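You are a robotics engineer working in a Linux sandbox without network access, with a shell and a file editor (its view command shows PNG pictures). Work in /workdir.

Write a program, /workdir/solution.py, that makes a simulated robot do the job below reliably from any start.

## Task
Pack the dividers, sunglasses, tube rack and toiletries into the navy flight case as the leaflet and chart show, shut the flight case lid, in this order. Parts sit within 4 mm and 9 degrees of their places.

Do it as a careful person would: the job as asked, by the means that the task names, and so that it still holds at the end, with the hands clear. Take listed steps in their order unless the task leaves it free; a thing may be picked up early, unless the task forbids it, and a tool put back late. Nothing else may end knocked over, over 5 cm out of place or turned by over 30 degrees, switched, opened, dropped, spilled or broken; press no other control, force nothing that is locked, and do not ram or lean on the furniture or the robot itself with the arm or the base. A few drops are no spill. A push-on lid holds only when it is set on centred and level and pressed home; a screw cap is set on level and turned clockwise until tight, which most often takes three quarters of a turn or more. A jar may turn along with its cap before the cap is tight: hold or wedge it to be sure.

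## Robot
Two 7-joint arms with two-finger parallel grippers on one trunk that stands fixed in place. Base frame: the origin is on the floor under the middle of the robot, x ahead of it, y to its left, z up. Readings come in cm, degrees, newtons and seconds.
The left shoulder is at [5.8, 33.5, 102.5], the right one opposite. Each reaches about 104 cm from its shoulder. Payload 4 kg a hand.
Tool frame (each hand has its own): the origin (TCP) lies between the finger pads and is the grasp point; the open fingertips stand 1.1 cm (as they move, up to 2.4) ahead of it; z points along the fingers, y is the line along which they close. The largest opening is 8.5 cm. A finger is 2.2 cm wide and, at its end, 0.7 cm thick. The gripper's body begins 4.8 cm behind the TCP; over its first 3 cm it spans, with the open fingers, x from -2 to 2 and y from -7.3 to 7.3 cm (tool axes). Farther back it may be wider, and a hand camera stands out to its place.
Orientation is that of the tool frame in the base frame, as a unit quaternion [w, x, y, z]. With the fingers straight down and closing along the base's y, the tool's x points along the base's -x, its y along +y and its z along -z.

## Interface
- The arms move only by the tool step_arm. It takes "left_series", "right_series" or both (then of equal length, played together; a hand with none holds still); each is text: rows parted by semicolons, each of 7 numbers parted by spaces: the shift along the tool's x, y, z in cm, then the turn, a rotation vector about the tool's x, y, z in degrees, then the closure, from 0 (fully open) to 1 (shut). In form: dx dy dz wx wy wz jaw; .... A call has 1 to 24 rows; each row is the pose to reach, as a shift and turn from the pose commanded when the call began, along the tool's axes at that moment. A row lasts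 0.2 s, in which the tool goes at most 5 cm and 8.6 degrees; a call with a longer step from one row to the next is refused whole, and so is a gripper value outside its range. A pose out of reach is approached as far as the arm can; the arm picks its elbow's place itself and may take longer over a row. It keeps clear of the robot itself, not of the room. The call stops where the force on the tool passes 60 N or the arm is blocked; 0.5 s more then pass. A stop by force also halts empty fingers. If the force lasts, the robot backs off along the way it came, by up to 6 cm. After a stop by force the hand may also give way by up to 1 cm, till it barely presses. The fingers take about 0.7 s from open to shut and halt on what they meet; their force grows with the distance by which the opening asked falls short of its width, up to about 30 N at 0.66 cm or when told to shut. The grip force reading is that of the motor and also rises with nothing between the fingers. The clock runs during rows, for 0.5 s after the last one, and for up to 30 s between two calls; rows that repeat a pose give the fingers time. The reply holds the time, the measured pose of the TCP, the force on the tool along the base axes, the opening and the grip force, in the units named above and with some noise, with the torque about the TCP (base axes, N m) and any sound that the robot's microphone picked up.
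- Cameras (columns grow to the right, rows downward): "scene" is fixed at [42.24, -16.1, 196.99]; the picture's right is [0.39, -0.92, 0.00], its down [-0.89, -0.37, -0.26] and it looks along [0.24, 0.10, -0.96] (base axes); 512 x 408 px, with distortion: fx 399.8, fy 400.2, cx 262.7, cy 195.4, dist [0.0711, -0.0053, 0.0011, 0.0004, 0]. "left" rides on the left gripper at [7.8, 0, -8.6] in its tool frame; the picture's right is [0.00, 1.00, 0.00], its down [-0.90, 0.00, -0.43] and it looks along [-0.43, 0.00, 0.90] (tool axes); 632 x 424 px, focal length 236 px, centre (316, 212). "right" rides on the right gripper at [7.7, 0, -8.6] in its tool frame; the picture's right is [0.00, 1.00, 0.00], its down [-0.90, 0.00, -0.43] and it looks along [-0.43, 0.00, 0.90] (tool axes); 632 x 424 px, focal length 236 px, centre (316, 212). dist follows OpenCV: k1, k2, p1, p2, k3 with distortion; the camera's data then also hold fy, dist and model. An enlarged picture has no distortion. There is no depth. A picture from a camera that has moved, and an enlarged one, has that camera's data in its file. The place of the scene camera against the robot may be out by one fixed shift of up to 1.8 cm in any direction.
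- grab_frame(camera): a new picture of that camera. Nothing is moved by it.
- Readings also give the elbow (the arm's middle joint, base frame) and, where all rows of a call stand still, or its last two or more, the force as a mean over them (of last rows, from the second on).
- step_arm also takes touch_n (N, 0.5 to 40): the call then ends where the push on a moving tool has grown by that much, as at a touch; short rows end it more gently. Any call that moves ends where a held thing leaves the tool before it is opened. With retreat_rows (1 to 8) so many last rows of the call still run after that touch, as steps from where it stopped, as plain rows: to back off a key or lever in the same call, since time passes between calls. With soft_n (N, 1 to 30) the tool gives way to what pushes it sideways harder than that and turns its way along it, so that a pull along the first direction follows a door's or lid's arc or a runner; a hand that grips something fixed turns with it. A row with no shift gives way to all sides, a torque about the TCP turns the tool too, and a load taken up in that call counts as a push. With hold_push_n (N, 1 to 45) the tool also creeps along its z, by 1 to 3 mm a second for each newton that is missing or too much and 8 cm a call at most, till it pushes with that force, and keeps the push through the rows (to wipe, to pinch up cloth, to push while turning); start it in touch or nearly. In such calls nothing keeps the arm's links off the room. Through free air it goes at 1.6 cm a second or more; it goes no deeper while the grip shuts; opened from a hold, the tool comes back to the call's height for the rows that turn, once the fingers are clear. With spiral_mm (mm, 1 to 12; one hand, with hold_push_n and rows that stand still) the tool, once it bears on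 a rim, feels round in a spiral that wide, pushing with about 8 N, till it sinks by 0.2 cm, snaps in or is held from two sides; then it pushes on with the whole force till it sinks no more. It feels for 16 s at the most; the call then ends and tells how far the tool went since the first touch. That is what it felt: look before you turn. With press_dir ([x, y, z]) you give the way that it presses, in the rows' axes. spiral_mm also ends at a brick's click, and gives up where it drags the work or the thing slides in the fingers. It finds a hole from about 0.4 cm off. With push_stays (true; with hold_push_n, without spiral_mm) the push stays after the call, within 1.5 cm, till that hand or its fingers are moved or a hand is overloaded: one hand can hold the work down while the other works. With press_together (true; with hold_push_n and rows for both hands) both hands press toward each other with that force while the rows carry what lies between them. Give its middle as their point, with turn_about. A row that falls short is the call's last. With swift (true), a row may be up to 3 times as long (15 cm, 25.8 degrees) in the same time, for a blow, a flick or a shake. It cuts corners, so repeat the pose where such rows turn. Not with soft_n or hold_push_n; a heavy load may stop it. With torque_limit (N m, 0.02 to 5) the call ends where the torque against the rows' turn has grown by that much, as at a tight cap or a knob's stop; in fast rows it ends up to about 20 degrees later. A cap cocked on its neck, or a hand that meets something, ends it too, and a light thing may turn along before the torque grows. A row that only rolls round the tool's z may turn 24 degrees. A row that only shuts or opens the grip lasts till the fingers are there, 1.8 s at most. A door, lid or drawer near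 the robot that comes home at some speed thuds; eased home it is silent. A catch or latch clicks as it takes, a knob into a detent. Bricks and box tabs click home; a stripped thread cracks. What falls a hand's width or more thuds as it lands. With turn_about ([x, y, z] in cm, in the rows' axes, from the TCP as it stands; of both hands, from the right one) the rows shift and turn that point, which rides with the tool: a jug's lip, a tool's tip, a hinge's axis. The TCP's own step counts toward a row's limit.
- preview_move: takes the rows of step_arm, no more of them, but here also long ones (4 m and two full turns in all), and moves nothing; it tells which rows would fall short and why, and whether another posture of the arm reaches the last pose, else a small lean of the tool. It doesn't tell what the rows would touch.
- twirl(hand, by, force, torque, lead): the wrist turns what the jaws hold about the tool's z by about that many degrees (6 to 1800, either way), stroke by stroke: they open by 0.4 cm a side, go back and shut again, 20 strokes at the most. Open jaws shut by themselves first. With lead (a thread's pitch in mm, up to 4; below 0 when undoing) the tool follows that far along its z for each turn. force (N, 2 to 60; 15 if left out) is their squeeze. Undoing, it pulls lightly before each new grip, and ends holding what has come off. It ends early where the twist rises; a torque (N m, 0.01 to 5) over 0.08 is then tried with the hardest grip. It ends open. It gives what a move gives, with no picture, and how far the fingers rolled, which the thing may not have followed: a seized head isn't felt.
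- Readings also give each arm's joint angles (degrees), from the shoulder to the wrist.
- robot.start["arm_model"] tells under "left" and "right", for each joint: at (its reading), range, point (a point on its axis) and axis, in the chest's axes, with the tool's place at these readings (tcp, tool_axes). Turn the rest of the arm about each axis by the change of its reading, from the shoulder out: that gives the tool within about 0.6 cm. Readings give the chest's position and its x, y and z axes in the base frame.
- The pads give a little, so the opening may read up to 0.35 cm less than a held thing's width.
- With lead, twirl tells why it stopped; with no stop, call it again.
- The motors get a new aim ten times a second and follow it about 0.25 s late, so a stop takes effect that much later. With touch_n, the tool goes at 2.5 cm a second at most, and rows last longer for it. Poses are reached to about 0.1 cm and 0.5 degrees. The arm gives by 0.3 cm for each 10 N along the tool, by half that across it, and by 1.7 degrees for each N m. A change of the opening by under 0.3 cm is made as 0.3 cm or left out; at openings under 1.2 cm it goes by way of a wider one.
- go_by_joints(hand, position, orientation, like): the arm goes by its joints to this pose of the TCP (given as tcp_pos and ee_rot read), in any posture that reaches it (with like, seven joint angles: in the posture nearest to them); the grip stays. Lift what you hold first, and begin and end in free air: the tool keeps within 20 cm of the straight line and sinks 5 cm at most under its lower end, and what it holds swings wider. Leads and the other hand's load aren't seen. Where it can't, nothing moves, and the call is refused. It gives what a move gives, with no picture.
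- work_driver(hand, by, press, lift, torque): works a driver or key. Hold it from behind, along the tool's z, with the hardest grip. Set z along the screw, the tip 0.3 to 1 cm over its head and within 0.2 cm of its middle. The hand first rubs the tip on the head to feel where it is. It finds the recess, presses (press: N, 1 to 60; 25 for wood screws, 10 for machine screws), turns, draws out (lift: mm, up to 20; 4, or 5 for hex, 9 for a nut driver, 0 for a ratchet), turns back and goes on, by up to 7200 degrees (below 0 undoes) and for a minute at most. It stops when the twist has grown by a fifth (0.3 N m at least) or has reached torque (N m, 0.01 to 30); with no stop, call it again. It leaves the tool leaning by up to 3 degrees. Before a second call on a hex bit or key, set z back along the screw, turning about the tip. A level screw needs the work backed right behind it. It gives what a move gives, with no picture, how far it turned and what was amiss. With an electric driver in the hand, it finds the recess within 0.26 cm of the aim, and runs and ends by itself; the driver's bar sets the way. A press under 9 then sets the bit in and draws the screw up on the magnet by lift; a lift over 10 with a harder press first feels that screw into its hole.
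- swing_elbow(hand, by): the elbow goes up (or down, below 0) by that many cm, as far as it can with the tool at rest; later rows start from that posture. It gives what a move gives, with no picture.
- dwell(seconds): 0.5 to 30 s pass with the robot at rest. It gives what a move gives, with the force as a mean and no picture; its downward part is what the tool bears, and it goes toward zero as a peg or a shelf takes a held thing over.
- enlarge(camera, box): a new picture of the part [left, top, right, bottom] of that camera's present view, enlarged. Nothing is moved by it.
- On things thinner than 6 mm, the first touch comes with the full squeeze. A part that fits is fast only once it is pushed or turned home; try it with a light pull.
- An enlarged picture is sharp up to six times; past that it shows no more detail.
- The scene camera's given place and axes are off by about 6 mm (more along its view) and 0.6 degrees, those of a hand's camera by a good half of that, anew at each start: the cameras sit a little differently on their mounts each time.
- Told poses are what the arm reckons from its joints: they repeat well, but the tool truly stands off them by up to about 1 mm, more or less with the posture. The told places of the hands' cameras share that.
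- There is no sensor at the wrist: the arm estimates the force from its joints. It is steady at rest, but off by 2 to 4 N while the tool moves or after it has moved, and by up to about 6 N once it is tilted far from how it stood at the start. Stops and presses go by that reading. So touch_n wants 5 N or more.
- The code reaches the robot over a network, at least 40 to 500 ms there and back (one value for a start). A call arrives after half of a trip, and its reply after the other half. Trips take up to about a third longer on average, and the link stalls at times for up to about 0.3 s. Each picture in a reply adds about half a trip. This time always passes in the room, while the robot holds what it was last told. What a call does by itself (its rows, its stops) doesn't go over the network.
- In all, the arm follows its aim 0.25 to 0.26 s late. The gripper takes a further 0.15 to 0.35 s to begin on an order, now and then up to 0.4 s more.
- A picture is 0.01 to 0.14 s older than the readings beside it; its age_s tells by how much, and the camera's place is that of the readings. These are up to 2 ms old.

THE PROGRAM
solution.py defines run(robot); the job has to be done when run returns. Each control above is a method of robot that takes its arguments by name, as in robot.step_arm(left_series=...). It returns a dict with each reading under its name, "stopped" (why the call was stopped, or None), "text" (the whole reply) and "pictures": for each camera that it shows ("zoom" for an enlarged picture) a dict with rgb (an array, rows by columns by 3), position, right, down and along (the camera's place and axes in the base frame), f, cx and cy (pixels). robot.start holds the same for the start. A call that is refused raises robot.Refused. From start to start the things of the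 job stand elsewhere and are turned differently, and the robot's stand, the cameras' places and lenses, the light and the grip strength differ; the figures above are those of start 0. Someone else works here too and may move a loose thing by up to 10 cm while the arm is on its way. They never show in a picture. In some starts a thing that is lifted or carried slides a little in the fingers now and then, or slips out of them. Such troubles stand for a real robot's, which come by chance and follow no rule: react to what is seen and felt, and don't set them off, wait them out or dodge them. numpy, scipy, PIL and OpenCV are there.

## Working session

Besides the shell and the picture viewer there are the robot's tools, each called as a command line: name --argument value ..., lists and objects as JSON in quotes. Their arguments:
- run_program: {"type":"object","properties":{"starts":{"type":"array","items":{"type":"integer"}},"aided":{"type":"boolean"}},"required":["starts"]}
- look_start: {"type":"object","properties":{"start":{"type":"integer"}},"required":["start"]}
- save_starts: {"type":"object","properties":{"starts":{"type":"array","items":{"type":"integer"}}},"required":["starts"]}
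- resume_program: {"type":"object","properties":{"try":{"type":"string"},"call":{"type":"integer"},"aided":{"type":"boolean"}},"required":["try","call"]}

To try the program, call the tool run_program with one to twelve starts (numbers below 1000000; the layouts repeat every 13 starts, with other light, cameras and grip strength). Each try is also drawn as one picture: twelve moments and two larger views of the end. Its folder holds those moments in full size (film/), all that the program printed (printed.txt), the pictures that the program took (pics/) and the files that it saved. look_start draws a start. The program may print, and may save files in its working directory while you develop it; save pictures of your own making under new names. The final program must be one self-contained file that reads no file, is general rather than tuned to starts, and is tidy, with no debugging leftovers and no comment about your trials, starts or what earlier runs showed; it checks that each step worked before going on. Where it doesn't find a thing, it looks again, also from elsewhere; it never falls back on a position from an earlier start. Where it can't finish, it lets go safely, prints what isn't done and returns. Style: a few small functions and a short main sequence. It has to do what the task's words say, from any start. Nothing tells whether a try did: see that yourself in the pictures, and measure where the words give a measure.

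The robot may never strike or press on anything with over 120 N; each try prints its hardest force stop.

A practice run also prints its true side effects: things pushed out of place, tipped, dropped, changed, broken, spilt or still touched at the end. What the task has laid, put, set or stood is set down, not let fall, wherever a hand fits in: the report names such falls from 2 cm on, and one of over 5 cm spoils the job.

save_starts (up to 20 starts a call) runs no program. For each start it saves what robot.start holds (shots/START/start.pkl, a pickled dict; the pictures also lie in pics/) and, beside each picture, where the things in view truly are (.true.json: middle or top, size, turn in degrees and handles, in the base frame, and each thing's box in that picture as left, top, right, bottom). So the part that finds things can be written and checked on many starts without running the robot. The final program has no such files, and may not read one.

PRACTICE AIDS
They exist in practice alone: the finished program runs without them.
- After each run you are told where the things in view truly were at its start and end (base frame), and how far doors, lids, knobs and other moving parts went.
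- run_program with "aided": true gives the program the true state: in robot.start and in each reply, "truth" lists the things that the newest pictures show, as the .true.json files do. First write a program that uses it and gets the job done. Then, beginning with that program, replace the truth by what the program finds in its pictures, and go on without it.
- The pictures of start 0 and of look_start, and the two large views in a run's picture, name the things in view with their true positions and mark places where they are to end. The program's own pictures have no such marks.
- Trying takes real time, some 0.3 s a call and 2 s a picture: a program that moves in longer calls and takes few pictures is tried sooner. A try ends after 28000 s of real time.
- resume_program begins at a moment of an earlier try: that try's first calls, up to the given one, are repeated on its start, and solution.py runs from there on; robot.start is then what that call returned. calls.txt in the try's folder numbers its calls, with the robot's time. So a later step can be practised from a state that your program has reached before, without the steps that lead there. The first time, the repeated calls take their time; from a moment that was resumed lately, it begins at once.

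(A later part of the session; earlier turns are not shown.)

```bash
cd /workdir; wc -l src/*.py dev/*.py solution.py; cat solution.py; cat dev/rt.py
```

```text
   223 src/a_geometry.py
     6 src/b_colours.py
   200 src/b_shapes.py
   229 src/c_vision.py
    64 src/d_parts.py
   134 src/e_arm.py
   214 src/f_plan.py
   162 src/g_bench.py
   145 src/h_work.py
    51 dev/ba.py
    80 dev/base.py
     7 dev/data.py
    16 dev/f_case.py
    12 dev/f_case2.py
    29 dev/f_parts.py
    47 dev/f_parts2.py
    30 dev/k2.py
    17 dev/kin.py
    38 dev/m_case.py
    24 dev/m_parts.py
   151 dev/meas.py
    10 dev/o_sun.py
    57 dev/off.py
    11 dev/ortho.py
    23 dev/rt.py
    24 dev/show.py
    27 dev/t_case0.py
    36 dev/t_col.py
    23 dev/t_em.py
    19 dev/t_gt.py
    10 dev/t_hand.py
    24 dev/t_ik.py
    21 dev/t_lab.py
     5 dev/t_list.py
    24 dev/t_p1.py
     6 dev/t_pad.py
    14 dev/t_pad2.py
    14 dev/t_s1.py
    22 dev/t_s2.py
    19 dev/t_s3.py
    15 dev/t_s4.py
    10 dev/t_s5.py
     6 dev/t_show.py
    11 dev/tile.py
    12 dev/truth.py
    14 dev/viz.py
    18 solution.py
  2354 total
import sys; sys.path.insert(0,'/workdir/dev')
from rt import *
def run(robot):
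    t0=time.time(); b=start(robot); k=number()%13
    with open('printed_full.txt','w') as f:
      old=sys.stdout; sys.stdout=f
      try:
        b.survey(); note('time',time.time()-t0,time.process_time())
        for p in (b.parts[:6] if k in (1,3,5,7,12,2,4) else b.parts[6:]):
            if p.pose is None: continue
            try: pack(b,p)
            except Trouble as e:
                traceback.print_exc(file=sys.stdout,limit=-2)
                for a in b.arms.values():
                    if a.load: a.set_jaws(a.width+2); a.load=None; a.move(lifted(a.side,a.tool,4))
            note('time',time.time()-t0,time.process_time(),b.arms['left'].readings['time'])
      except Exception: traceback.print_exc(file=sys.stdout)
      sys.stdout=old
"""run-time helpers for development"""
import os,sys,pickle,time,traceback
os.environ['OMP_NUM_THREADS']=os.environ['OPENBLAS_NUM_THREADS']='1'
sys.path.insert(0,'/workdir/src')
import h_work
from h_work import *
cv2.setNumThreads(1)
np.set_printoptions(precision=2,suppress=True,linewidth=200)
def pack_views(views):
    return [dict(jpg=cv2.imencode('.png',v.rgb[...,::-1])[1],f=v.f,middle=v.middle,stand=v.stand.pose,sid=id(v.stand),mount=v.mount.pose,side=v.mount.side,wood=v.mount.wood,hands=v.hands) for v in views]
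N=[0]
def debug(tag,things,views,others):
    N[0]+=1
    pickle.dump(dict(tag=tag,things=[(getattr(t,'name','case'),t.pose) for t in things],views=pack_views(views),others=others),open('d%03d.pkl'%N[0],'wb')); return '#%d'%N[0]
h_work.DEBUG=debug
def start(robot):
    b=Bench(robot)
    for s,a in b.arms.items(): a.mount.side=s
    def keep(views):
        N[0]+=1; pickle.dump(pack_views(views),open('survey%03d.pkl'%N[0],'wb'))
    b.keep=keep
    return b
def number(): return int(os.getcwd().split('start')[-1].split('_')[0])
```

```bash
cd /workdir; cat src/a_geometry.py src/b_colours.py src/b_shapes.py
```

```text
"""Packs the flight case as its leaflet and chart show, then shuts the lid.

Lengths are in cm and angles in degrees; a pose is a 4 x 4 matrix. Things are found by their
colours in the hand cameras' pictures and measured by fitting their shapes to the edges there.
"""
import itertools
from functools import cached_property, lru_cache

import cv2
import numpy as np
from scipy.linalg import block_diag
from scipy.spatial import ConvexHull
from scipy.spatial.transform import Rotation


class Trouble(Exception):
    """A step did not go as it should."""


# ---------------------------------------------------------------- geometry

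UP = np.array([0.0, 0.0, 1.0])


def turn(axis, degrees):
    c, s = np.cos(np.radians(degrees)), np.sin(np.radians(degrees))
    return np.array({"x": [[1, 0, 0], [0, c, -s], [0, s, c]], "y": [[c, 0, s], [0, 1, 0], [-s, 0, c]],
                     "z": [[c, -s, 0], [s, c, 0], [0, 0, 1]]}[axis])


def pose(place=(0, 0, 0), axes=np.eye(3)):
    T = np.eye(4)
    T[:3, :3], T[:3, 3] = axes, place
    return T


def inv(T):
    return pose(-T[:3, 3] @ T[:3, :3], T[:3, :3].T)


def apply(T, points):
    return np.asarray(points) @ T[:3, :3].T + T[:3, 3]


def shifted(T, by):
    return pose(by) @ T


def raised(T, by):
    return shifted(T, by * UP)


def unit(v):
    return v / (np.linalg.norm(v, axis=-1, keepdims=True) + 1e-12)


def rotvec(axes):
    return Rotation.from_matrix(axes).as_rotvec(degrees=True)


def nudged(T, step):
    """T shifted by step[:3] and turned about its own origin by the rotation vector step[3:]."""
    return pose(T[:3, 3] + step[:3], Rotation.from_rotvec(step[3:], degrees=True).as_matrix() @ T[:3, :3])


def offset(T, to):
    """The step that nudges T to the other pose."""
    return np.r_[to[:3, 3] - T[:3, 3], rotvec(to[:3, :3] @ T[:3, :3].T)]


def apart(T, to):
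    """Distance and angle between two poses."""
    return np.linalg.norm(offset(T, to).reshape(2, 3), axis=1)


def between(T, to, count):
    step = offset(T, to)
    return [nudged(T, step * k / count) for k in range(1, count + 1)]


# A block is a box or a cylinder about its z, as five rows: three axes, centre, half sizes.
# A cylinder's second half size is 0. A body is an array of blocks.

def block(x0, x1, y0, y1, z0, z1):
    low, high = np.array([x0, y0, z0]), np.array([x1, y1, z1])
    return np.vstack([np.eye(3), (low + high) / 2, abs(high - low) / 2])[None]


def drum(radius, z0, z1):
    return block(-radius, radius, 0, 0, z0, z1)


def along(section, start, end, beyond=0.0):
    """A block's section, drawn out from one point to another with its x kept as near to x as may be."""
    start, end = np.array(start, float), np.array(end, float)
    z = unit(end - start)
    y = unit(np.cross(z, [1, 1e-6, 0]))
    half = [*section[0, 4, :2], np.linalg.norm(end - start) / 2 + beyond]
    return np.array([[np.cross(y, z), y, z, (start + end) / 2, half]])


def moved(T, body):
    out = body.copy()
    out[:, :4] = body[:, :4] @ T[:3, :3].T
    out[:, 3] += T[:3, 3]
    return out


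def extent(body, lines):
    """How far each block reaches from its centre along each of its lines."""
    c, half = abs(lines @ body[:, :3].transpose(0, 2, 1)), body[:, None, 4]
    across = np.where(half[..., 1] == 0, half[..., 0] * np.hypot(c[..., 0], c[..., 1]), (c * half)[..., :2].sum(-1))
    return across + c[..., 2] * half[..., 2]


def gaps(body, others, far=3.0):
    """The gap from each block of a body to the nearest of the others; below 0 they overlap."""
    out = np.full(len(body), far)
    half = np.where(others[:, 4] == 0, others[:, 4, :1], others[:, 4])
    local = np.einsum("jab,ijb->ija", others[:, :3], body[:, None, 3] - others[:, 3])
    rough = np.linalg.norm(np.maximum(abs(local) - half, 0), axis=2) - np.linalg.norm(body[:, 4], axis=1)[:, None]
    i, j = np.nonzero(rough < far)
    a, b = body[i], others[j]
    way = (b[:, 3] - a[:, 3])[:, None]
    crossed = np.cross(a[:, :3, None], b[:, None, :3]).reshape(-1, 9, 3)
    radial = [np.cross(c[:, 2:3], np.cross(way, c[:, 2:3])) for c in (a, b)]
    lines = unit(np.concatenate([a[:, :3], b[:, :3], unit(crossed + 1e-6), *radial], 1) + 1e-9)
    np.minimum.at(out, i, (abs((lines * way).sum(2)) - extent(a, lines) - extent(b, lines)).max(1))
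    return out


def first_hit(eye, rays, body, grown=0.0):
    """In lengths of each ray, how far from the eye it meets a block of the body."""
    half = (np.where(body[:, 4] == 0, body[:, 4, :1], body[:, 4]) + grown).T[:, :, None]
    start = np.einsum("jab,jb->aj", body[:, :3], eye - body[:, 3])[:, :, None]
    slope = 1 / (body[:, :3].transpose(1, 0, 2) @ rays.T + 1e-9)
    middle, spread = -start * slope, half * abs(slope)
    enter, leave = (middle - spread).max(0), (middle + spread).min(0)
    return np.where((enter < leave) & (enter > 0), enter, 1e3).min(0, initial=1e3)


# ---------------------------------------------------------------- the robot's shape and reach

SIDES = {"left": 1, "right": -1}
UPPER_ARM, FOREARM, HAND, JAWS = 42.08, 31.43, 30.95, 8.5
JOINT_SIGNS = {"left": np.array([-1, 1, 1, 1, 1, 1, 1]), "right": np.array([1, 1, -1, 1, -1, 1, -1])}
JOINT_LIMITS = np.array([165, 118, 165, 140, 140, 111, 166])
FLANGE = np.diag([-1.0, -1.0, 1.0])
CAMERA = pose([7.7, 0, -8.6], turn("y", -25.5) @ turn("z", 90))


def shoulder(side):
    return np.array([6.0, 33.0 * SIDES[side], 102.48])


def fingertip(width):
    """How far ahead of the TCP the fingers end at this opening."""
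    return np.sqrt(5.75 ** 2 - (width / 2 - 0.55) ** 2) - 3.3


@lru_cache(None)
def hand_body(width):
    """The hand in its tool frame; its first two blocks are the pads."""
    y, z = width / 2, fingertip(width)
    swing = np.radians(40.05 - 7.4) - np.arcsin((y - 0.55) / 5.75)
    crank = 3.06 + 3.18 * np.cos(swing), -8.35 + 3.18 * np.sin(swing)
    body = [block(-1.1, 1.1, s * y, s * (y + 0.8), z - 3.75, z) for s in (1, -1)]
    for s in (1, -1):
        body += [block(-0.75, 0.75, s * (y + 0.5), s * (y + 1.45), z - 4.5, z - 0.55),
                 along(block(-1.95, 1.95, -0.6, 0.6, 0, 1), (0, s * 1.32, -7.75), (0, s * (y + 0.77), z - 4.45), 0.6),
                 along(block(-1.4, 1.4, -0.6, 0.6, 0, 1), (0, s * crank[0], crank[1]), (0, s * (y + 2.57), z - 5.1), 0.6),
                 block(-1.4, 1.4, s * (y + 0.5), s * (y + 2.6), z - 6.0, z - 4.1)]
    body += [block(-1.6, 1.6, -2.4, 2.4, -7, -4.8), block(-1.6, 1.6, -4.3, 4.3, -10, -6.2), drum(3.8, -15, -9.8),
             drum(4.2, -HAND, -15), block(3, 7.8, -4.6, 4.6, -18.5, -14.6), block(-5.8, -3, -1.7, 1.7, -12.1, -8.3),
             moved(CAMERA, block(-1.3, 1.3, -1.3, 1.3, -2.7, -0.3))]
    return np.concatenate(body)


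def tool_axes(tilt, heading, roll):
    """Fingers tilted from straight down toward a heading, with the camera's side toward the heading roll."""
    return turn("z", heading) @ turn("y", -tilt) @ turn("z", roll - heading) @ np.diag([1.0, -1.0, -1.0])


def arm_chain(side, joints):
    """The tool's pose and the forearm's body at these joint angles."""
    q = joints * JOINT_SIGNS[side]
    upper = turn("z", q[0]) @ turn("y", q[1])
    fore = upper @ turn("z", q[2]) @ turn("y", q[3])
    tool = fore @ turn("z", q[4]) @ turn("y", q[5]) @ turn("z", q[6]) @ FLANGE
    elbow = shoulder(side) + UPPER_ARM * upper[:, 2]
    wrist = elbow + FOREARM * fore[:, 2]
    hinge = (fore @ turn("z", q[4]))[:, 1]
    links = [along(drum(5.0, 0, 1), elbow, wrist, 3.0), along(drum(4.0, 0, 1), wrist - 5.5 * hinge, wrist + 5.5 * hinge)]
    return pose(wrist + HAND * tool[:, 2], tool), np.concatenate(links)


def stretch(side, T):
    return np.linalg.norm(T[..., :3, 3] - HAND * T[..., :3, 2] - shoulder(side), axis=-1)


def posture(side, T):
    """Joint angles for a tool pose with the elbow up and a little outward, or None."""
    reach = T[:3, 3] - HAND * T[:3, 2] - shoulder(side)
    length = np.linalg.norm(reach)
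    if not 28 < length < 73.1:
        return None
    line = reach / length
    foot = (UPPER_ARM ** 2 - FOREARM ** 2 + length ** 2) / (2 * length)
    up = unit(UP - line * line[2])
    out = np.cross(up, line) * SIDES[side]
    for swing in np.radians([25, 40, 12, 55]):
        elbow = line * foot + np.sqrt(UPPER_ARM ** 2 - foot ** 2) * (np.cos(swing) * up + np.sin(swing) * out)
        q, frame = [], np.eye(3)
        for link in (elbow, reach - elbow, T[:3, 2]):
            x, y, z = unit(link) @ frame
            q += [np.degrees(np.arctan2(y, x)), np.degrees(np.arctan2(np.hypot(x, y), z))]
            frame = frame @ turn("z", q[-2]) @ turn("y", q[-1])
        roll = frame.T @ T[:3, :3] @ FLANGE
        q = np.r_[q, np.degrees(np.arctan2(roll[1, 0], roll[0, 0]))]
        for joints in (q, (q * [1, 1, 1, 1, 1, -1, 1] + [180, 180, 180, 180, 0, 180, 0]) % 360 - 180):
            if (abs(joints) < JOINT_LIMITS).all() and abs(joints[5]) > 10:
                return joints * JOINT_SIGNS[side]
    return None
from a_geometry import *
import pickle,os
COLOURS=['wood','shade','tray','navy','lining','paper','black','tan','white','green','yellow','cream','orange','purple','plum','leaf','moss','pink','blue','gold','red','teal','steel','mint','grey']
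def colour_odds():
    if not os.path.exists('/workdir/dev/colours.pkl'): return None
    return pickle.load(open('/workdir/dev/colours.pkl','rb'))
from a_geometry import *
from b_colours import *
# ---------------------------------------------------------------- shapes


def brick(x0, x1, y0, y1, z0, z1, bevel=0.0):
    corners = np.array(list(itertools.product((x0, x1), (y0, y1), (z0, z1))), float)
    inward = np.sign(corners.mean(0) - corners) * bevel
    return np.vstack([corners + inward * mask for mask in 1 - np.eye(3)]) if bevel else corners


def circle(radius, z, x=0.0, y=0.0, depth=None, count=32):
    a = np.arange(count) * 2 * np.pi / count
    return np.c_[x + radius * np.cos(a), y + (depth or radius) * np.sin(a), np.full(count, z)]


def lathe(*rings):
    return np.vstack([circle(radius, z) for radius, z in rings])


def oblong(x0, x1, y0, y1, z):
    return np.array([(x0, y0, z), (x1, y0, z), (x1, y1, z), (x0, y1, z)], float)


class Shape:
    """How a thing looks: convex pieces (colour, corners) and outlines (colour, corners, normal) on its faces.

    The edges of both are sampled every step; an edge shows where it is a silhouette or a sharp fold.
    """

    def __init__(self, pieces, body, outlines=(), step=0.2):
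        self.body, self.pieces = np.concatenate(body), pieces
        self.corners = np.vstack([corners for _, corners in pieces])
        self.centre = (self.corners.min(0) + self.corners.max(0)) / 2
        self.radius = np.linalg.norm(self.corners - self.centre, axis=1).max()
        hulls = [ConvexHull(corners) for _, corners in pieces]
        planes = [np.unique(hull.equations.round(5), axis=0) for hull in hulls]
        self.planes, self.firsts = np.vstack(planes), np.cumsum([0] + [len(p) for p in planes[:-1]])
        edges = [(a, b, normal, normal, COLOURS.index(colour), -1) for colour, loop, normal in outlines
                 for a, b in zip(loop, np.roll(loop, -1, 0))]
        for k, (hull, (colour, corners)) in enumerate(zip(hulls, pieces)):
            for face, corner in np.argwhere(hull.neighbors > np.arange(hull.nsimplex)[:, None]):
                normals = hull.equations[[face, hull.neighbors[face, corner]], :3]
                if colour and normals[0] @ normals[1] < 0.9999:
                    edges.append((*corners[np.delete(hull.simplices[face], corner)], *normals, COLOURS.index(colour), k))
        a, b, n1, n2, colour, piece = map(np.array, zip(*edges))
        length = np.linalg.norm(b - a, axis=1)
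        count = np.maximum(length / step, 1).astype(int)
        of = np.repeat(np.arange(len(a)), count)
        points = a[of] + (b - a)[of] * np.concatenate([(np.arange(n) + 0.5) / n for n in count])[:, None]
        alike = np.array([COLOURS.index(c) if c else -1 for c, _ in pieces]) == colour[of, None]
        sunk = self.depths(points) < np.where(alike & (piece[of, None] >= 0), 0.012, -0.03)
        keep = ~(sunk & (piece[of, None] != np.arange(len(pieces)))).any(1)
        of = of[keep]
        self.points, self.ways, self.n1, self.n2, self.colour = points[keep], unit(b - a)[of], n1[of], n2[of], colour[of]
        self.length, self.drawn = (length / count)[of], piece[of] < 0
        self.sharp = self.drawn | ((self.n1 * self.n2).sum(1) < 0.1)

    def depths(self, points):
        """How far each point is outside each piece."""
        return np.maximum.reduceat(points @ self.planes[:, :3].T + self.planes[:, 3], self.firsts, axis=1)

    @cached_property
    def probes(self):
        """Points inside the shape for each of its colours, and points just round it."""
        margin = 0.5 + 0.05 * self.radius
        points = np.random.default_rng(0).uniform(self.corners.min(0) - 2 * margin, self.corners.max(0) + 2 * margin, (12000, 3))
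        depths = np.vstack([self.depths(some) for some in np.split(points, 24)])
        colours = np.array([COLOURS.index(colour or "lining") for colour, _ in self.pieces])
        within = colours[len(colours) - 1 - (depths < 0)[:, ::-1].argmax(1)]
        inside = {colour: points[(depths.min(1) < 0) & (within == colour)][:int(12 + 4 * self.radius)] for colour in set(colours)}
        hull = ConvexHull(self.corners).equations
        outside = np.concatenate([(some @ hull[:, :3].T + hull[:, 3]).max(1) for some in np.split(points, 24)])
        return inside, points[abs(outside - margin) < 0.3 * margin][:int(30 + 8 * self.radius)]

    def seen_from(self, eye):
        """The edge samples that show from a point, and which of them are silhouettes."""
        way = eye - self.points
        front1, front2 = (self.n1 * way).sum(1) > 0, (self.n2 * way).sum(1) > 0
        i = np.flatnonzero((front1 != front2) | (self.sharp & front1))
        here = self.points[i] @ self.planes[:, :3].T + self.planes[:, 3] + 0.025
        there = self.planes[:, :3] @ eye + self.planes[:, 3] + 0.025
        t = here / (here - there + 1e-12)
        enter = np.maximum.reduceat(np.where(here > 0, np.where(there > 0, 2, t), 0), self.firsts, axis=1)
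        leave = np.minimum.reduceat(np.where(there > 0, t, 1), self.firsts, axis=1)
        i = i[~(enter < leave).any(1)]
        return i, (front1 != front2)[i]


def walls(z0, z1):
    """The four rounded walls of the case or its lid, and their blocks."""
    pieces, body = [], []
    for s in (1, -1):
        for limits, ends in (((-9.6, 9.6, s * 13.08, s * 13.48), [9.1, 99, 99]), ((s * 9.2, s * 9.6, -13.5, 13.5), [99, 13, 99])):
            corners = np.vstack([brick(*limits, z0 + rise, z1 - rise) + inset * np.sign(brick(*limits, 0, 0).mean(0) - brick(*limits, 0, 0))
                                 for rise, inset in ((0.2, 0), (0.09, 0.03), (0.02, 0.1), (0, 0.18))])
            pieces.append(("navy", np.clip(corners, -np.array(ends), ends)))
            body.append(block(*limits, z0, z1))
    return pieces, body


FLOOR, INSERT, RIM = 0.6, 1.5, 4.0
SLOTS = (6.15, 2.55, -1.05)
HINGE, LID_OPEN = pose([9.8, 0, RIM]), 100.0


def case_shape():
    """Its x points to the hinge, its y to the left."""
    pieces, body = walls(0, RIM)
    inner = [(-9.2, 9.2, -3.09, -2.7, 0.4, 3.6), (-9.2, -3.0, -2.7, 13.1, 0.4, INSERT)]
    ribs = [(x + s * 0.27, x + s * 0.55, y, y + 0.48, 0.4, 3.4) for x in SLOTS for s in (1, -1) for y in (-2.7, 12.6)]
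    pieces += [(None, brick(-9.4, 9.4, -13.3, 13.3, 0.1, FLOOR - 0.1))]
    pieces += [("lining", brick(*b)) for b in inner] + [("navy", brick(*b)) for b in ribs]
    body += [block(*b) for b in inner + [(-9.6, 9.6, -13.5, 13.5, 0, FLOOR)]]
    body += [block(x - 0.55, x + 0.55, y, y + 0.48, 0.4, 3.4) for x in SLOTS for y in (-2.7, 12.6)]
    loops = [oblong(-8.85, 8.85, -12.72, 12.72, FLOOR), circle(2.09, INSERT, -6.1, 10.4), circle(1.68, INSERT, -6.1, 5.2),
             oblong(-8.18, -4.02, -1.79, 1.79, INSERT)]
    return Shape(pieces, body, [("lining", loop, UP) for loop in loops], 0.35)


def lid_shape():
    """Its origin is the middle of its rim, with the case's axes when shut."""
    pieces, body = walls(0, 6.95)
    pieces += [(None, brick(-9.4, 9.4, -13.3, 13.3, 6.6, 6.9)), ("tan", brick(-11.0, -9.6, -2.15, 2.15, 0.4, 0.9, 0.1))]
    body += [block(-9.6, 9.6, -13.5, 13.5, 6.4, 7.0), block(-11.1, -9.6, -2.2, 2.2, 0.2, 1.2)]
    return Shape(pieces, body, [("lining", oblong(-9.1, 9.1, -12.74, 12.74, 6.5), -UP)], 0.6)


def lid_pose(case, angle):
    return case @ HINGE @ pose(axes=turn("y", angle)) @ pose([-HINGE[0, 3], 0, 0])


def open_case_shape():
    case, lid = case_shape(), lid_shape()
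    lid_pieces = [(colour, apply(lid_pose(np.eye(4), LID_OPEN), corners)) for colour, corners in lid.pieces if colour != "tan"]
    return Shape(case.pieces + lid_pieces, [case.body], step=2.0)


def divider_shape():
    tenons = [(s * 7.25, s * 7.8, -0.2, 0.2, 0.2, 3.0) for s in (1, -1)]
    pieces = [("tan", brick(-7.3, 7.3, -0.55, 0.55, 0, 3.0, 0.16))] + [("tan", brick(*t)) for t in tenons]
    return Shape(pieces, [block(-7.3, 7.3, -0.55, 0.55, 0, 3.0)] + [block(*t) for t in tenons])


def sunglasses_shape(colour, roundness):
    """Folded and upright, with the lenses toward -y."""
    def oval(x, inset, *ys):
        a = (np.arange(28) + 0.5) * np.pi / 14
        c, s = (np.sign(v) * abs(v) ** roundness for v in (np.cos(a), np.sin(a)))
        return np.vstack([np.c_[x + (2.7 - inset) * c, np.full(28, y), 2.5 + (2.5 - inset) * s] for y in ys])

    pieces, body = [(colour, brick(-1, 1, -1.05, -0.48, 3.25, 3.9, 0.05))], [block(-6.87, 6.87, -1.05, 1.0, 3.0, 4.3)]
    temple = [(6.86, 4.28), (6.86, 3.35), (-1.9, 3.92), (-1.7, 3.29), (-3.75, 2.97), (-3.35, 2.32), (-5.36, 0.45), (-5.05, 0)]
    for s, y in ((1, 0.59), (-1, 0.09)):
        pieces += [(colour, np.vstack([oval(s * 3.39, 0, -0.87, -0.63), oval(s * 3.39, 0.21, -1.05, -0.45)])),
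                   (colour, brick(s * 5.7, s * 6.86, -1.05, y - 0.03, 3.33, 4.25, 0.05)),
                   ("black", oval(s * 3.39, 0.6, -1.0, -0.5)[::2])]
        pieces += [(colour, np.array([(s * x, v, z) for x, z in temple[k:k + 4] for v in (y, y + 0.41)])) for k in (0, 2, 4)]
        body += [block(s * 0.7, s * 6.1, -1.05, -0.45, 0, 5.0), block(-s * 3.0, -s * 5.4, y, y + 0.41, 0, 3.0)]
    return Shape(pieces, body)


HOLES = [(x, y) for x in (6.6, 2.2, -2.2, -6.6) for y in (2.8, -2.8)]
RACK_TOP = 1.5


def rack_shape():
    plate, handle = (-9.1, 9.1, -4.9, 4.9, 0, RACK_TOP), (-2.0, 2.0, -0.36, 0.36, 1.3, 4.0)
    return Shape([("cream", brick(*plate)), ("cream", brick(*handle, 0.08))], [block(*plate), block(*handle)],
                 [("cream", circle(1.28, RACK_TOP, x, y), UP) for x, y in HOLES], 0.3)


def tube_shape(colour, cap, height):
    """On its cap, with the crimp along x."""
    third = (height - 2) / 3
    rings = [circle(1.2, 2.0), circle(1.3, 2 + third, depth=0.92), circle(1.5, 2 + 2 * third, depth=0.57),
             oblong(-1.76, 1.76, -0.1, 0.1, height)]
    return Shape([(cap, lathe((1.02, 0), (1.2, 0.18), (1.2, 2.0))), (colour, np.vstack(rings))],
                 [drum(1.2, 0, 2 + third), block(-1.55, 1.55, -0.95, 0.95, 2 + third, 2 + 2 * third),
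                  block(-1.75, 1.75, -0.6, 0.6, 2 + 2 * third, height)], step=0.15)


def bottle_shape(colour, cap, neck, cap_radius, height):
    shoulder_rings = [(1.2, neck - 0.35), (0.8, neck)] if cap_radius < 1.2 else [(1.2, neck)]
    return Shape([(colour, lathe((1.1, 0), (1.2, 0.1), *shoulder_rings)),
                  (cap, lathe((cap_radius, neck), (cap_radius, height - 0.2), (cap_radius - 0.2, height)))],
                 [drum(1.2, 0, neck), drum(cap_radius, neck, height)], step=0.15)


def pot_shape(colour, label, radius, height):
    return Shape([(colour, lathe((radius - 0.1, 0), (radius, 0.1), (radius, height - 0.2), (radius - 0.2, height))),
                  (label, lathe((radius - 0.25, height - 0.6), (radius - 0.25, height - 0.04)))],
                 [drum(radius, 0, height)], [(label, circle(radius - 0.2, height), UP)] * (label != colour), 0.15)


def plug_shape():
    """With its round hole toward -x."""
    holes = [circle(0.29, 3.6, -0.8, count=12)] + [oblong(0, 0.8, y - 0.1, y + 0.1, 3.6) for y in (0.65, -0.65)]
    return Shape([("grey", brick(-2, 2, -1.7, 1.7, 0, 3.6, 0.16))], [block(-2, 2, -1.7, 1.7, 0, 3.6)],
                 [("grey", hole, UP) for hole in holes], 0.12)
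```

```bash
cd /workdir; cat src/c_vision.py src/d_parts.py
```

```text
from b_shapes import *
# ---------------------------------------------------------------- seeing

SHADE_LOW, SHADE_STEP, SHADE_BINS = np.float32([-1.6, -1.7, -2.6]), np.float32([0.03, 0.05, 0.14]), (100, 58, 26)


def shades(rgb):
    """Red over green, blue over green and brightness, as logarithms."""
    return np.log(rgb + np.float32(8)) @ np.float32([[1, 0, 1 / 3], [-1, -1, 1 / 3], [0, 1, 1 / 3]])


@lru_cache(None)
def colour_table():
    """For each bin of shades, how likely each colour is."""
    grid = SHADE_LOW + SHADE_STEP * (np.indices(SHADE_BINS).reshape(3, -1).T + 0.5)
    odds = np.zeros((len(COLOURS), len(grid)), np.float32)
    if colour_odds() is None: return odds+0.5,odds+0.5
    for name, share, mean, cov in colour_odds():
        off = grid - mean
        odds[COLOURS.index(name)] += share * (1 + (off @ np.linalg.inv(cov) * off).sum(1) / 8) ** -5.5 / np.sqrt(np.linalg.det(cov))
    return (odds / (odds.sum(0) + 0.05)).T.copy(), odds / (odds + 1.0 + np.where(np.arange(len(COLOURS))[:, None] > 1, odds[:2].sum(0), 0))


class Placed:
    """Something whose pose is estimated, with its shape if it has one."""

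    def __init__(self, where=None, shape=None):
        self.pose, self.shape = where, shape

    @property
    def body(self):
        return moved(self.pose, self.shape.body)


class View:
    """A picture, with the tool's pose (stand) and the camera's mount that it was taken from."""

    def __init__(self, picture, stand, mount, hands):
        self.stand, self.mount, self.hands = stand, mount, hands
        self.f, self.middle = picture["f"], np.array([picture["cx"], picture["cy"]])
        self.rgb, self.size = cv2.GaussianBlur(picture["rgb"], (0, 0), 0.8), np.array(picture["rgb"].shape[1::-1])

    @property
    def camera(self):
        return self.stand.pose @ self.mount.pose

    def project(self, points):
        local = apply(inv(self.camera), points)
        return local[..., :2] / np.maximum(local[..., 2:], 0.1) * self.f + self.middle, local[..., 2]

    def rays(self, pixels):
        return np.c_[(pixels - self.middle) / self.f, np.ones(len(pixels))] @ self.camera[:3, :3].T

    def holds(self, pixels, border=3):
        return ((pixels > border) & (pixels < self.size - border)).all(-1)

    def bins(self, rgb):
        """The bins of these colours' shades, measured against the table top as this camera sees it."""
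        cells = ((shades(rgb) - self.mount.wood - SHADE_LOW) / SHADE_STEP).astype(np.int32)
        return np.ravel_multi_index(np.moveaxis(cells, -1, 0), SHADE_BINS, mode="clip")

    def open_depths(self, others):
        """For every fourth pixel, how far the view is clear of the hands and the other blocks."""
        pixels = np.indices(self.size // 4 + 1).transpose(1, 2, 0) * 4.0 + 2
        eye, rays = self.camera[:3, 3], np.array_split(self.rays(pixels.reshape(-1, 2)), 16)
        depths = [np.minimum(first_hit(eye, some, self.hands, 0.3), first_hit(eye, some, others)) for some in rays]
        return np.concatenate(depths).reshape(pixels.shape[:2])


def wood_shade(views):
    """The shade of the table top, which fills most of these views."""
    values = np.vstack([shades(view.rgb[::6, ::6]).reshape(-1, 3) for view in views])
    return np.median(values[(abs(values - [0.26, -0.42, 4.9]) < [0.2, 0.2, 0.7]).all(1)], axis=0)


def facing(views, thing):
    """The views that have some of the thing in them."""
    def has(view):
        pixel, depth = view.project(apply(thing.pose, thing.shape.centre))
        return depth > 0 and view.holds(pixel, -0.6 * thing.shape.radius * view.f / depth)
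    return [view for view in views if has(view)]


def showing(thing, view, others):
    """The thing's edge samples that a view should show, and which of them are silhouettes."""
    eye = view.camera[:3, 3]
    i, rim = thing.shape.seen_from(apply(inv(thing.pose), eye))
    points = apply(thing.pose, thing.shape.points[i])
    pixels, depth = view.project(points)
    shows = view.holds(pixels) & (depth > 2)
    shows[shows] = ((first_hit(eye, points[shows] - eye, view.hands, 0.1) > 1 - 0.3 / depth[shows])
                    & (first_hit(eye, points[shows] - eye, others) > 1 - 0.15 / depth[shows]))
    return i[shows], rim[shows]


def match_edges(thing, view, i, rim, reach):
    """For each edge sample, the plane through the eye and the picture's edge nearby, and how sure that edge is."""
    shape, axes = thing.shape, thing.pose[:3, :3]
    points = apply(thing.pose, shape.points[i])
    pixels, depth = view.project(points)
    lengthwise = unit(view.project(points + 0.02 * shape.ways[i] @ axes.T)[0] - pixels)
    across = lengthwise[:, ::-1] * [-1, 1]
    outward = view.project(points + 0.02 * (shape.n1[i] + shape.n2[i]) @ axes.T)[0] - pixels
    across *= np.where((across * outward).sum(1) < 0, -1, 1)[:, None]
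    spread = np.maximum(reach * view.f / depth, 1.2)[:, None]
    stride = np.maximum(spread / 6, 1)
    steps = np.arange(-14.0, 15.0) * stride
    line = pixels[:, None] + steps[..., None] * across[:, None]
    rgb = sum(cv2.remap(view.rgb, (line + k * lengthwise[:, None] - 0.5).astype(np.float32), None, cv2.INTER_LINEAR,
                        borderMode=cv2.BORDER_REPLICATE) / np.float32(3) for k in (-2, 0, 2))
    profile = np.log(rgb + 25)
    slope = np.linalg.norm(profile[:, 2:] - profile[:, :-2], axis=2)
    own = colour_table()[1][shape.colour[i, None], view.bins(rgb)]
    inside, outside = own[:, :-4], own[:, 4:]
    likeness = np.where(rim[:, None], inside * (1 - 0.6 * outside), np.maximum(inside, outside))
    peak = (slope[:, 1:-1] >= np.maximum(slope[:, 2:], slope[:, :-2])) & (abs(steps[:, 2:-2]) < 2 * spread)
    clear = np.clip(slope[:, 1:-1] / 0.2 - 0.15, 0, 1.5)
    score = peak * np.sqrt(clear) * (0.2 + likeness) * np.exp(-0.5 * (steps[:, 2:-2] / spread) ** 2)
    row, best = np.arange(len(i)), score.argmax(1)
    a, b, c = (slope[row, best + k] for k in range(3))
    shift = steps[row, best + 2] + stride[:, 0] * np.clip(0.5 * (a - c) / (a - 2 * b + c - 1e-9), -1, 1)
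    found = pixels + shift[:, None] * across
    normals = unit(np.cross(view.rays(found), view.rays(found + 10 * lengthwise)))
    sure = (score[row, best] > 0) * np.minimum(clear[row, best], 1) * (0.2 + 0.8 * likeness[row, best])
    return points, normals, sure, depth / view.f


def springs(placed, leeway, frame=None):
    """What holds a pose near its estimate, given its leeway along and about the axes of a frame (its own, or another)."""
    frame = placed.pose if frame is None else frame
    lever = np.eye(6)
    lever[:3, 3:] = np.radians(np.cross(np.eye(3), frame[:3, 3] - placed.pose[:3, 3])).T
    scaled = np.kron(np.eye(2), frame[:3, :3].T) @ lever / np.array(leeway, float)[:, None]
    return {placed: scaled.T @ scaled}


def fit(things, views, free, reaches, others):
    """Moves the poses in free (each with its springs) till the things' edges lie on the pictures'.

    Gives for each thing how well its edges are met, from 0 to 1, and how much edge was to be seen.
    """
    slots = {placed: np.arange(6 * k, 6 * k + 6) for k, placed in enumerate(free)}
    before = {placed: placed.pose for placed in free}
    stiffness = block_diag(*free.values())
    for round_, reach in enumerate(reaches):
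        if round_ % 3 == 0:
            blocks = {thing: np.concatenate([others] + [t.body for t in things if t is not thing]) for thing in things}
            sights = [(thing, view, *showing(thing, view, blocks[thing])) for thing in things for view in facing(views, thing)]
        met, terms = {thing: np.zeros(2) for thing in things}, []
        for thing, view, i, rim in (sight for sight in sights if len(sight[2]) > 3):
            points, normals, sure, pixel = match_edges(thing, view, i, rim, reach)
            miss = (normals * (points - view.camera[:3, 3])).sum(1)
            length, noise = thing.shape.length[i], np.hypot(0.03, 0.7 * pixel)
            met[thing] += length @ (sure * np.exp(-0.5 * (miss / (1.5 * noise)) ** 2)), length.sum()
            columns, slopes = [np.zeros(0, int)], [np.zeros((len(i), 0))]
            for placed, sign, frame in ((thing, 1, np.eye(4)), (view.stand, -1, np.eye(4)), (view.mount, -1, view.stand.pose)):
                if placed in slots:
                    n, arm = normals @ frame[:3, :3], apply(inv(frame), points) - placed.pose[:3, 3]
                    columns.append(slots[placed])
                    slopes.append(sign * np.c_[n, np.radians(np.cross(arm, n))])
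            terms.append((np.concatenate(columns), np.hstack(slopes), miss, sure * length / noise ** 2, noise))
        home, step = np.concatenate([offset(placed.pose, before[placed]) for placed in free]), np.zeros(len(stiffness))
        for width in (0.8, 0.5, 0.4, 0.3):
            hessian, pull = stiffness.copy(), stiffness @ home
            for columns, slopes, miss, weight, noise in terms:
                weighted = slopes.T * (weight / (1 + ((miss + slopes @ step[columns]) / np.maximum(width * reach, 0.6 * noise)) ** 2))
                hessian[np.ix_(columns, columns)] += weighted @ slopes
                pull[columns] -= weighted @ miss
            step = np.linalg.solve(hessian, pull)
        for placed, slot in slots.items():
            placed.pose = nudged(placed.pose, step[slot])
    return {thing: (good / (total + 3), total) for thing, (good, total) in met.items()}


class Votes:
    """For each cell of a box of space, how much of each colour the views show in line with it."""

    def __init__(self, views, low, high, step, others):
        self.low, self.step = np.array(low, float), step
        self.size = np.ceil((high - self.low) / step).astype(int)
        layer = self.low + step * np.indices((*self.size[:2], 1)).reshape(3, -1).T
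        depths, table = [view.open_depths(others) for view in views], colour_table()[0]
        self.shares = np.zeros((len(COLOURS), self.size[2], len(layer)), np.uint8)
        for z in range(self.size[2]):
            sums, count = np.zeros((len(layer), len(COLOURS)), np.float32), np.full((len(layer), 1), 0.7)
            for view, clear in zip(views, depths):
                pixels, depth = view.project(layer + z * step * UP)
                i = np.flatnonzero(view.holds(pixels) & (depth > 2))
                i = i[depth[i] < clear[tuple(pixels[i].astype(int).T // 4)] + step]
                sums[i] += table[view.bins(view.rgb[tuple(pixels[i].astype(int).T[::-1])])]
                count[i] += 1
            self.shares[:, z] = (100 * sums / count).T

    def matches(self, shape, stances):
        """Each stance (a pose at x = y = 0) moved to the cells where it fits best, as (score, pose), best first."""
        inside, around = shape.probes
        area, pad = self.size[0] * self.size[1], int(2 * shape.radius / self.step + 4) * self.size[1]
        shares = {colour: np.pad(self.shares[colour], ((0, 0), (pad, pad))).astype(np.int16) for colour in inside}
        anything = sum(shares.values())
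        shares = {colour: share + anything for colour, share in shares.items()}

        def mean(volume, points):
            x, y, z = np.rint((points - self.low * UP) / self.step).astype(int).T
            keep = (z >= 0) & (z < self.size[2])
            total = np.zeros(area, np.int16)
            for start, level in zip(pad + x[keep] * self.size[1] + y[keep], z[keep]):
                total += volume[level, start:start + area]
            return total.astype(np.float32) / max(keep.sum(), 1)

        found = []
        for stance in stances:
            means = [mean(shares[colour], apply(stance, points)) for colour, points in inside.items()]
            score = (np.sqrt(means[0] * means[-1]) / 2 - mean(anything, apply(stance, around))).reshape(self.size[:2]) / 100
            for _ in range(4):
                x, y = np.unravel_index(score.argmax(), score.shape)
                found.append((score[x, y], shifted(stance, [*(self.low[:2] + self.step * np.array([x, y])), 0])))
                near = int(2.5 / self.step)
                score[max(x - near, 0):x + near + 1, max(y - near, 0):y + near + 1] = -1
        return sorted(found, key=lambda match: -match[0])


def stances(shape, level, rolls, yaws):
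    """The shape centred over the origin and resting at a level, rolled about its x and turned in every given way."""
    out = []
    for roll in rolls:
        rest = pose(axes=turn("x", roll)) @ pose(-shape.centre)
        rest = raised(rest, level - apply(rest, shape.corners)[:, 2].min())
        out += [pose(axes=turn("z", yaw)) @ rest for yaw in yaws]
    return out
from c_vision import *
# ---------------------------------------------------------------- the things to pack


class Part(Placed):
    """A thing to pack. Its place is given in its holder, the case or the rack; turns about its z by twin look alike."""

    def __init__(self, name, kind, shape, place, yaw=0.0, twin=360, holder="case"):
        super().__init__(None, shape)
        self.name, self.kind, self.twin, self.holder = name, kind, twin, holder
        self.place = pose(place, turn("z", yaw))

    def stances(self, level, fallen):
        rolls = {"sunglasses": [0, 60, 90, 120, 180, 240, 270, 300], "divider": [0, 90], "rack": [0]}.get(self.kind, [0, 90] if fallen else [0])
        step = 40 / self.shape.radius
        return [T for roll in rolls for T in stances(self.shape, level, [roll], np.arange(0, 360 if roll else max(self.twin, 1), min(step, 15)))]


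def packing_list():
    """The parts in the leaflet's order, with their places as the chart shows them."""
    divider = divider_shape()
    parts = [Part("divider", "divider", divider, (x, 5.2, FLOOR), -90, 180) for x in SLOTS]
    parts += [Part(f"{colour} sunglasses", "sunglasses", sunglasses_shape(colour, roundness), (x, 5.2, FLOOR), -90)
              for colour, roundness, x in (("white", 0.8, 7.95), ("green", 0.98, 4.35), ("yellow", 0.665, 0.75))]
    parts.append(Part("tube rack", "rack", rack_shape(), (0, -8.1, FLOOR), 0, 180))
    tubes = {"sun cream": ("orange", "white", 8.7), "night cream": ("purple", "plum", 8.1),
             "foot cream": ("leaf", "moss", 8.7), "face wash": ("pink", "white", 8.1)}
    bottles = {"hand gel": ("blue", "white", 5.8, 0.9, 7.4), "perfume": ("black", "gold", 4.5, 1.2, 7.2),
               "lip balm": ("red", "red", 3.5, 1.2, 6.4), "eye drops": ("white", "teal", 4.12, 0.78, 6.0)}
    parts += [Part(name, "tube", tube_shape(*look), (*hole, RACK_FLOOR), 90, 180, "rack") for (name, look), hole in zip(tubes.items(), HOLES)]
    parts += [Part(name, "bottle", bottle_shape(*look), (*hole, RACK_FLOOR), 0, 0, "rack") for (name, look), hole in zip(bottles.items(), HOLES[4:])]
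    return parts + [Part("plug", "plug", plug_shape(), (-6.1, 0, FLOOR)),
                    Part("earplug pot", "pot", pot_shape("yellow", "yellow", 1.6, 3.0), (-6.1, 5.2, FLOOR), 0, 0),
                    Part("mint tin", "pot", pot_shape("steel", "mint", 2.0, 2.6), (-6.1, 10.4, FLOOR), 0, 0)]
RACK_FLOOR=0.0

COARSE, FINE = (0.7, 0.5, 0.3, 0.3, 0.2, 0.1), (0.25, 0.2, 0.15, 0.1, 0.1, 0.06)
LOOSE, FLAT = [1, 1, 0.3, 3, 3, 10], [2, 2, 2, 0.01, 0.01, 8]
NOTHING = np.zeros((0, 5, 3))


def bodies(things):
    return np.concatenate([NOTHING] + [thing.body for thing in things if thing.pose is not None])


def best_fits(shape, matches, views, others, leeway, count, spread=1.0, frame=None):
    """Fits the shape to the edges from each of the best distinct matches; gives (quality, pose), best first."""
    def fitted(T, reaches):
        thing = Placed(T, shape)
        return fit([thing], views, springs(thing, leeway, frame), reaches, others)[thing][0], thing.pose

    def distinct(ranked, most):
        kept = []
        for score, T in ranked:
            if len(kept) < most and score >= 0.35 * ranked[0][0] and not any(alike(shape, T, other, 1.5 * spread, 25 * spread) for other in kept):
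                kept.append(T)
        return kept

    rough = sorted((fitted(T, COARSE[:3]) for T in distinct(matches, count)), key=lambda result: -result[0])
    return sorted((fitted(T, COARSE) for T in distinct(rough, 5)), key=lambda result: -result[0])


def alike(shape, T, other, distance, angle):
    return np.linalg.norm(apply(T, shape.centre) - apply(other, shape.centre)) < distance and apart(T, other)[1] < angle
```

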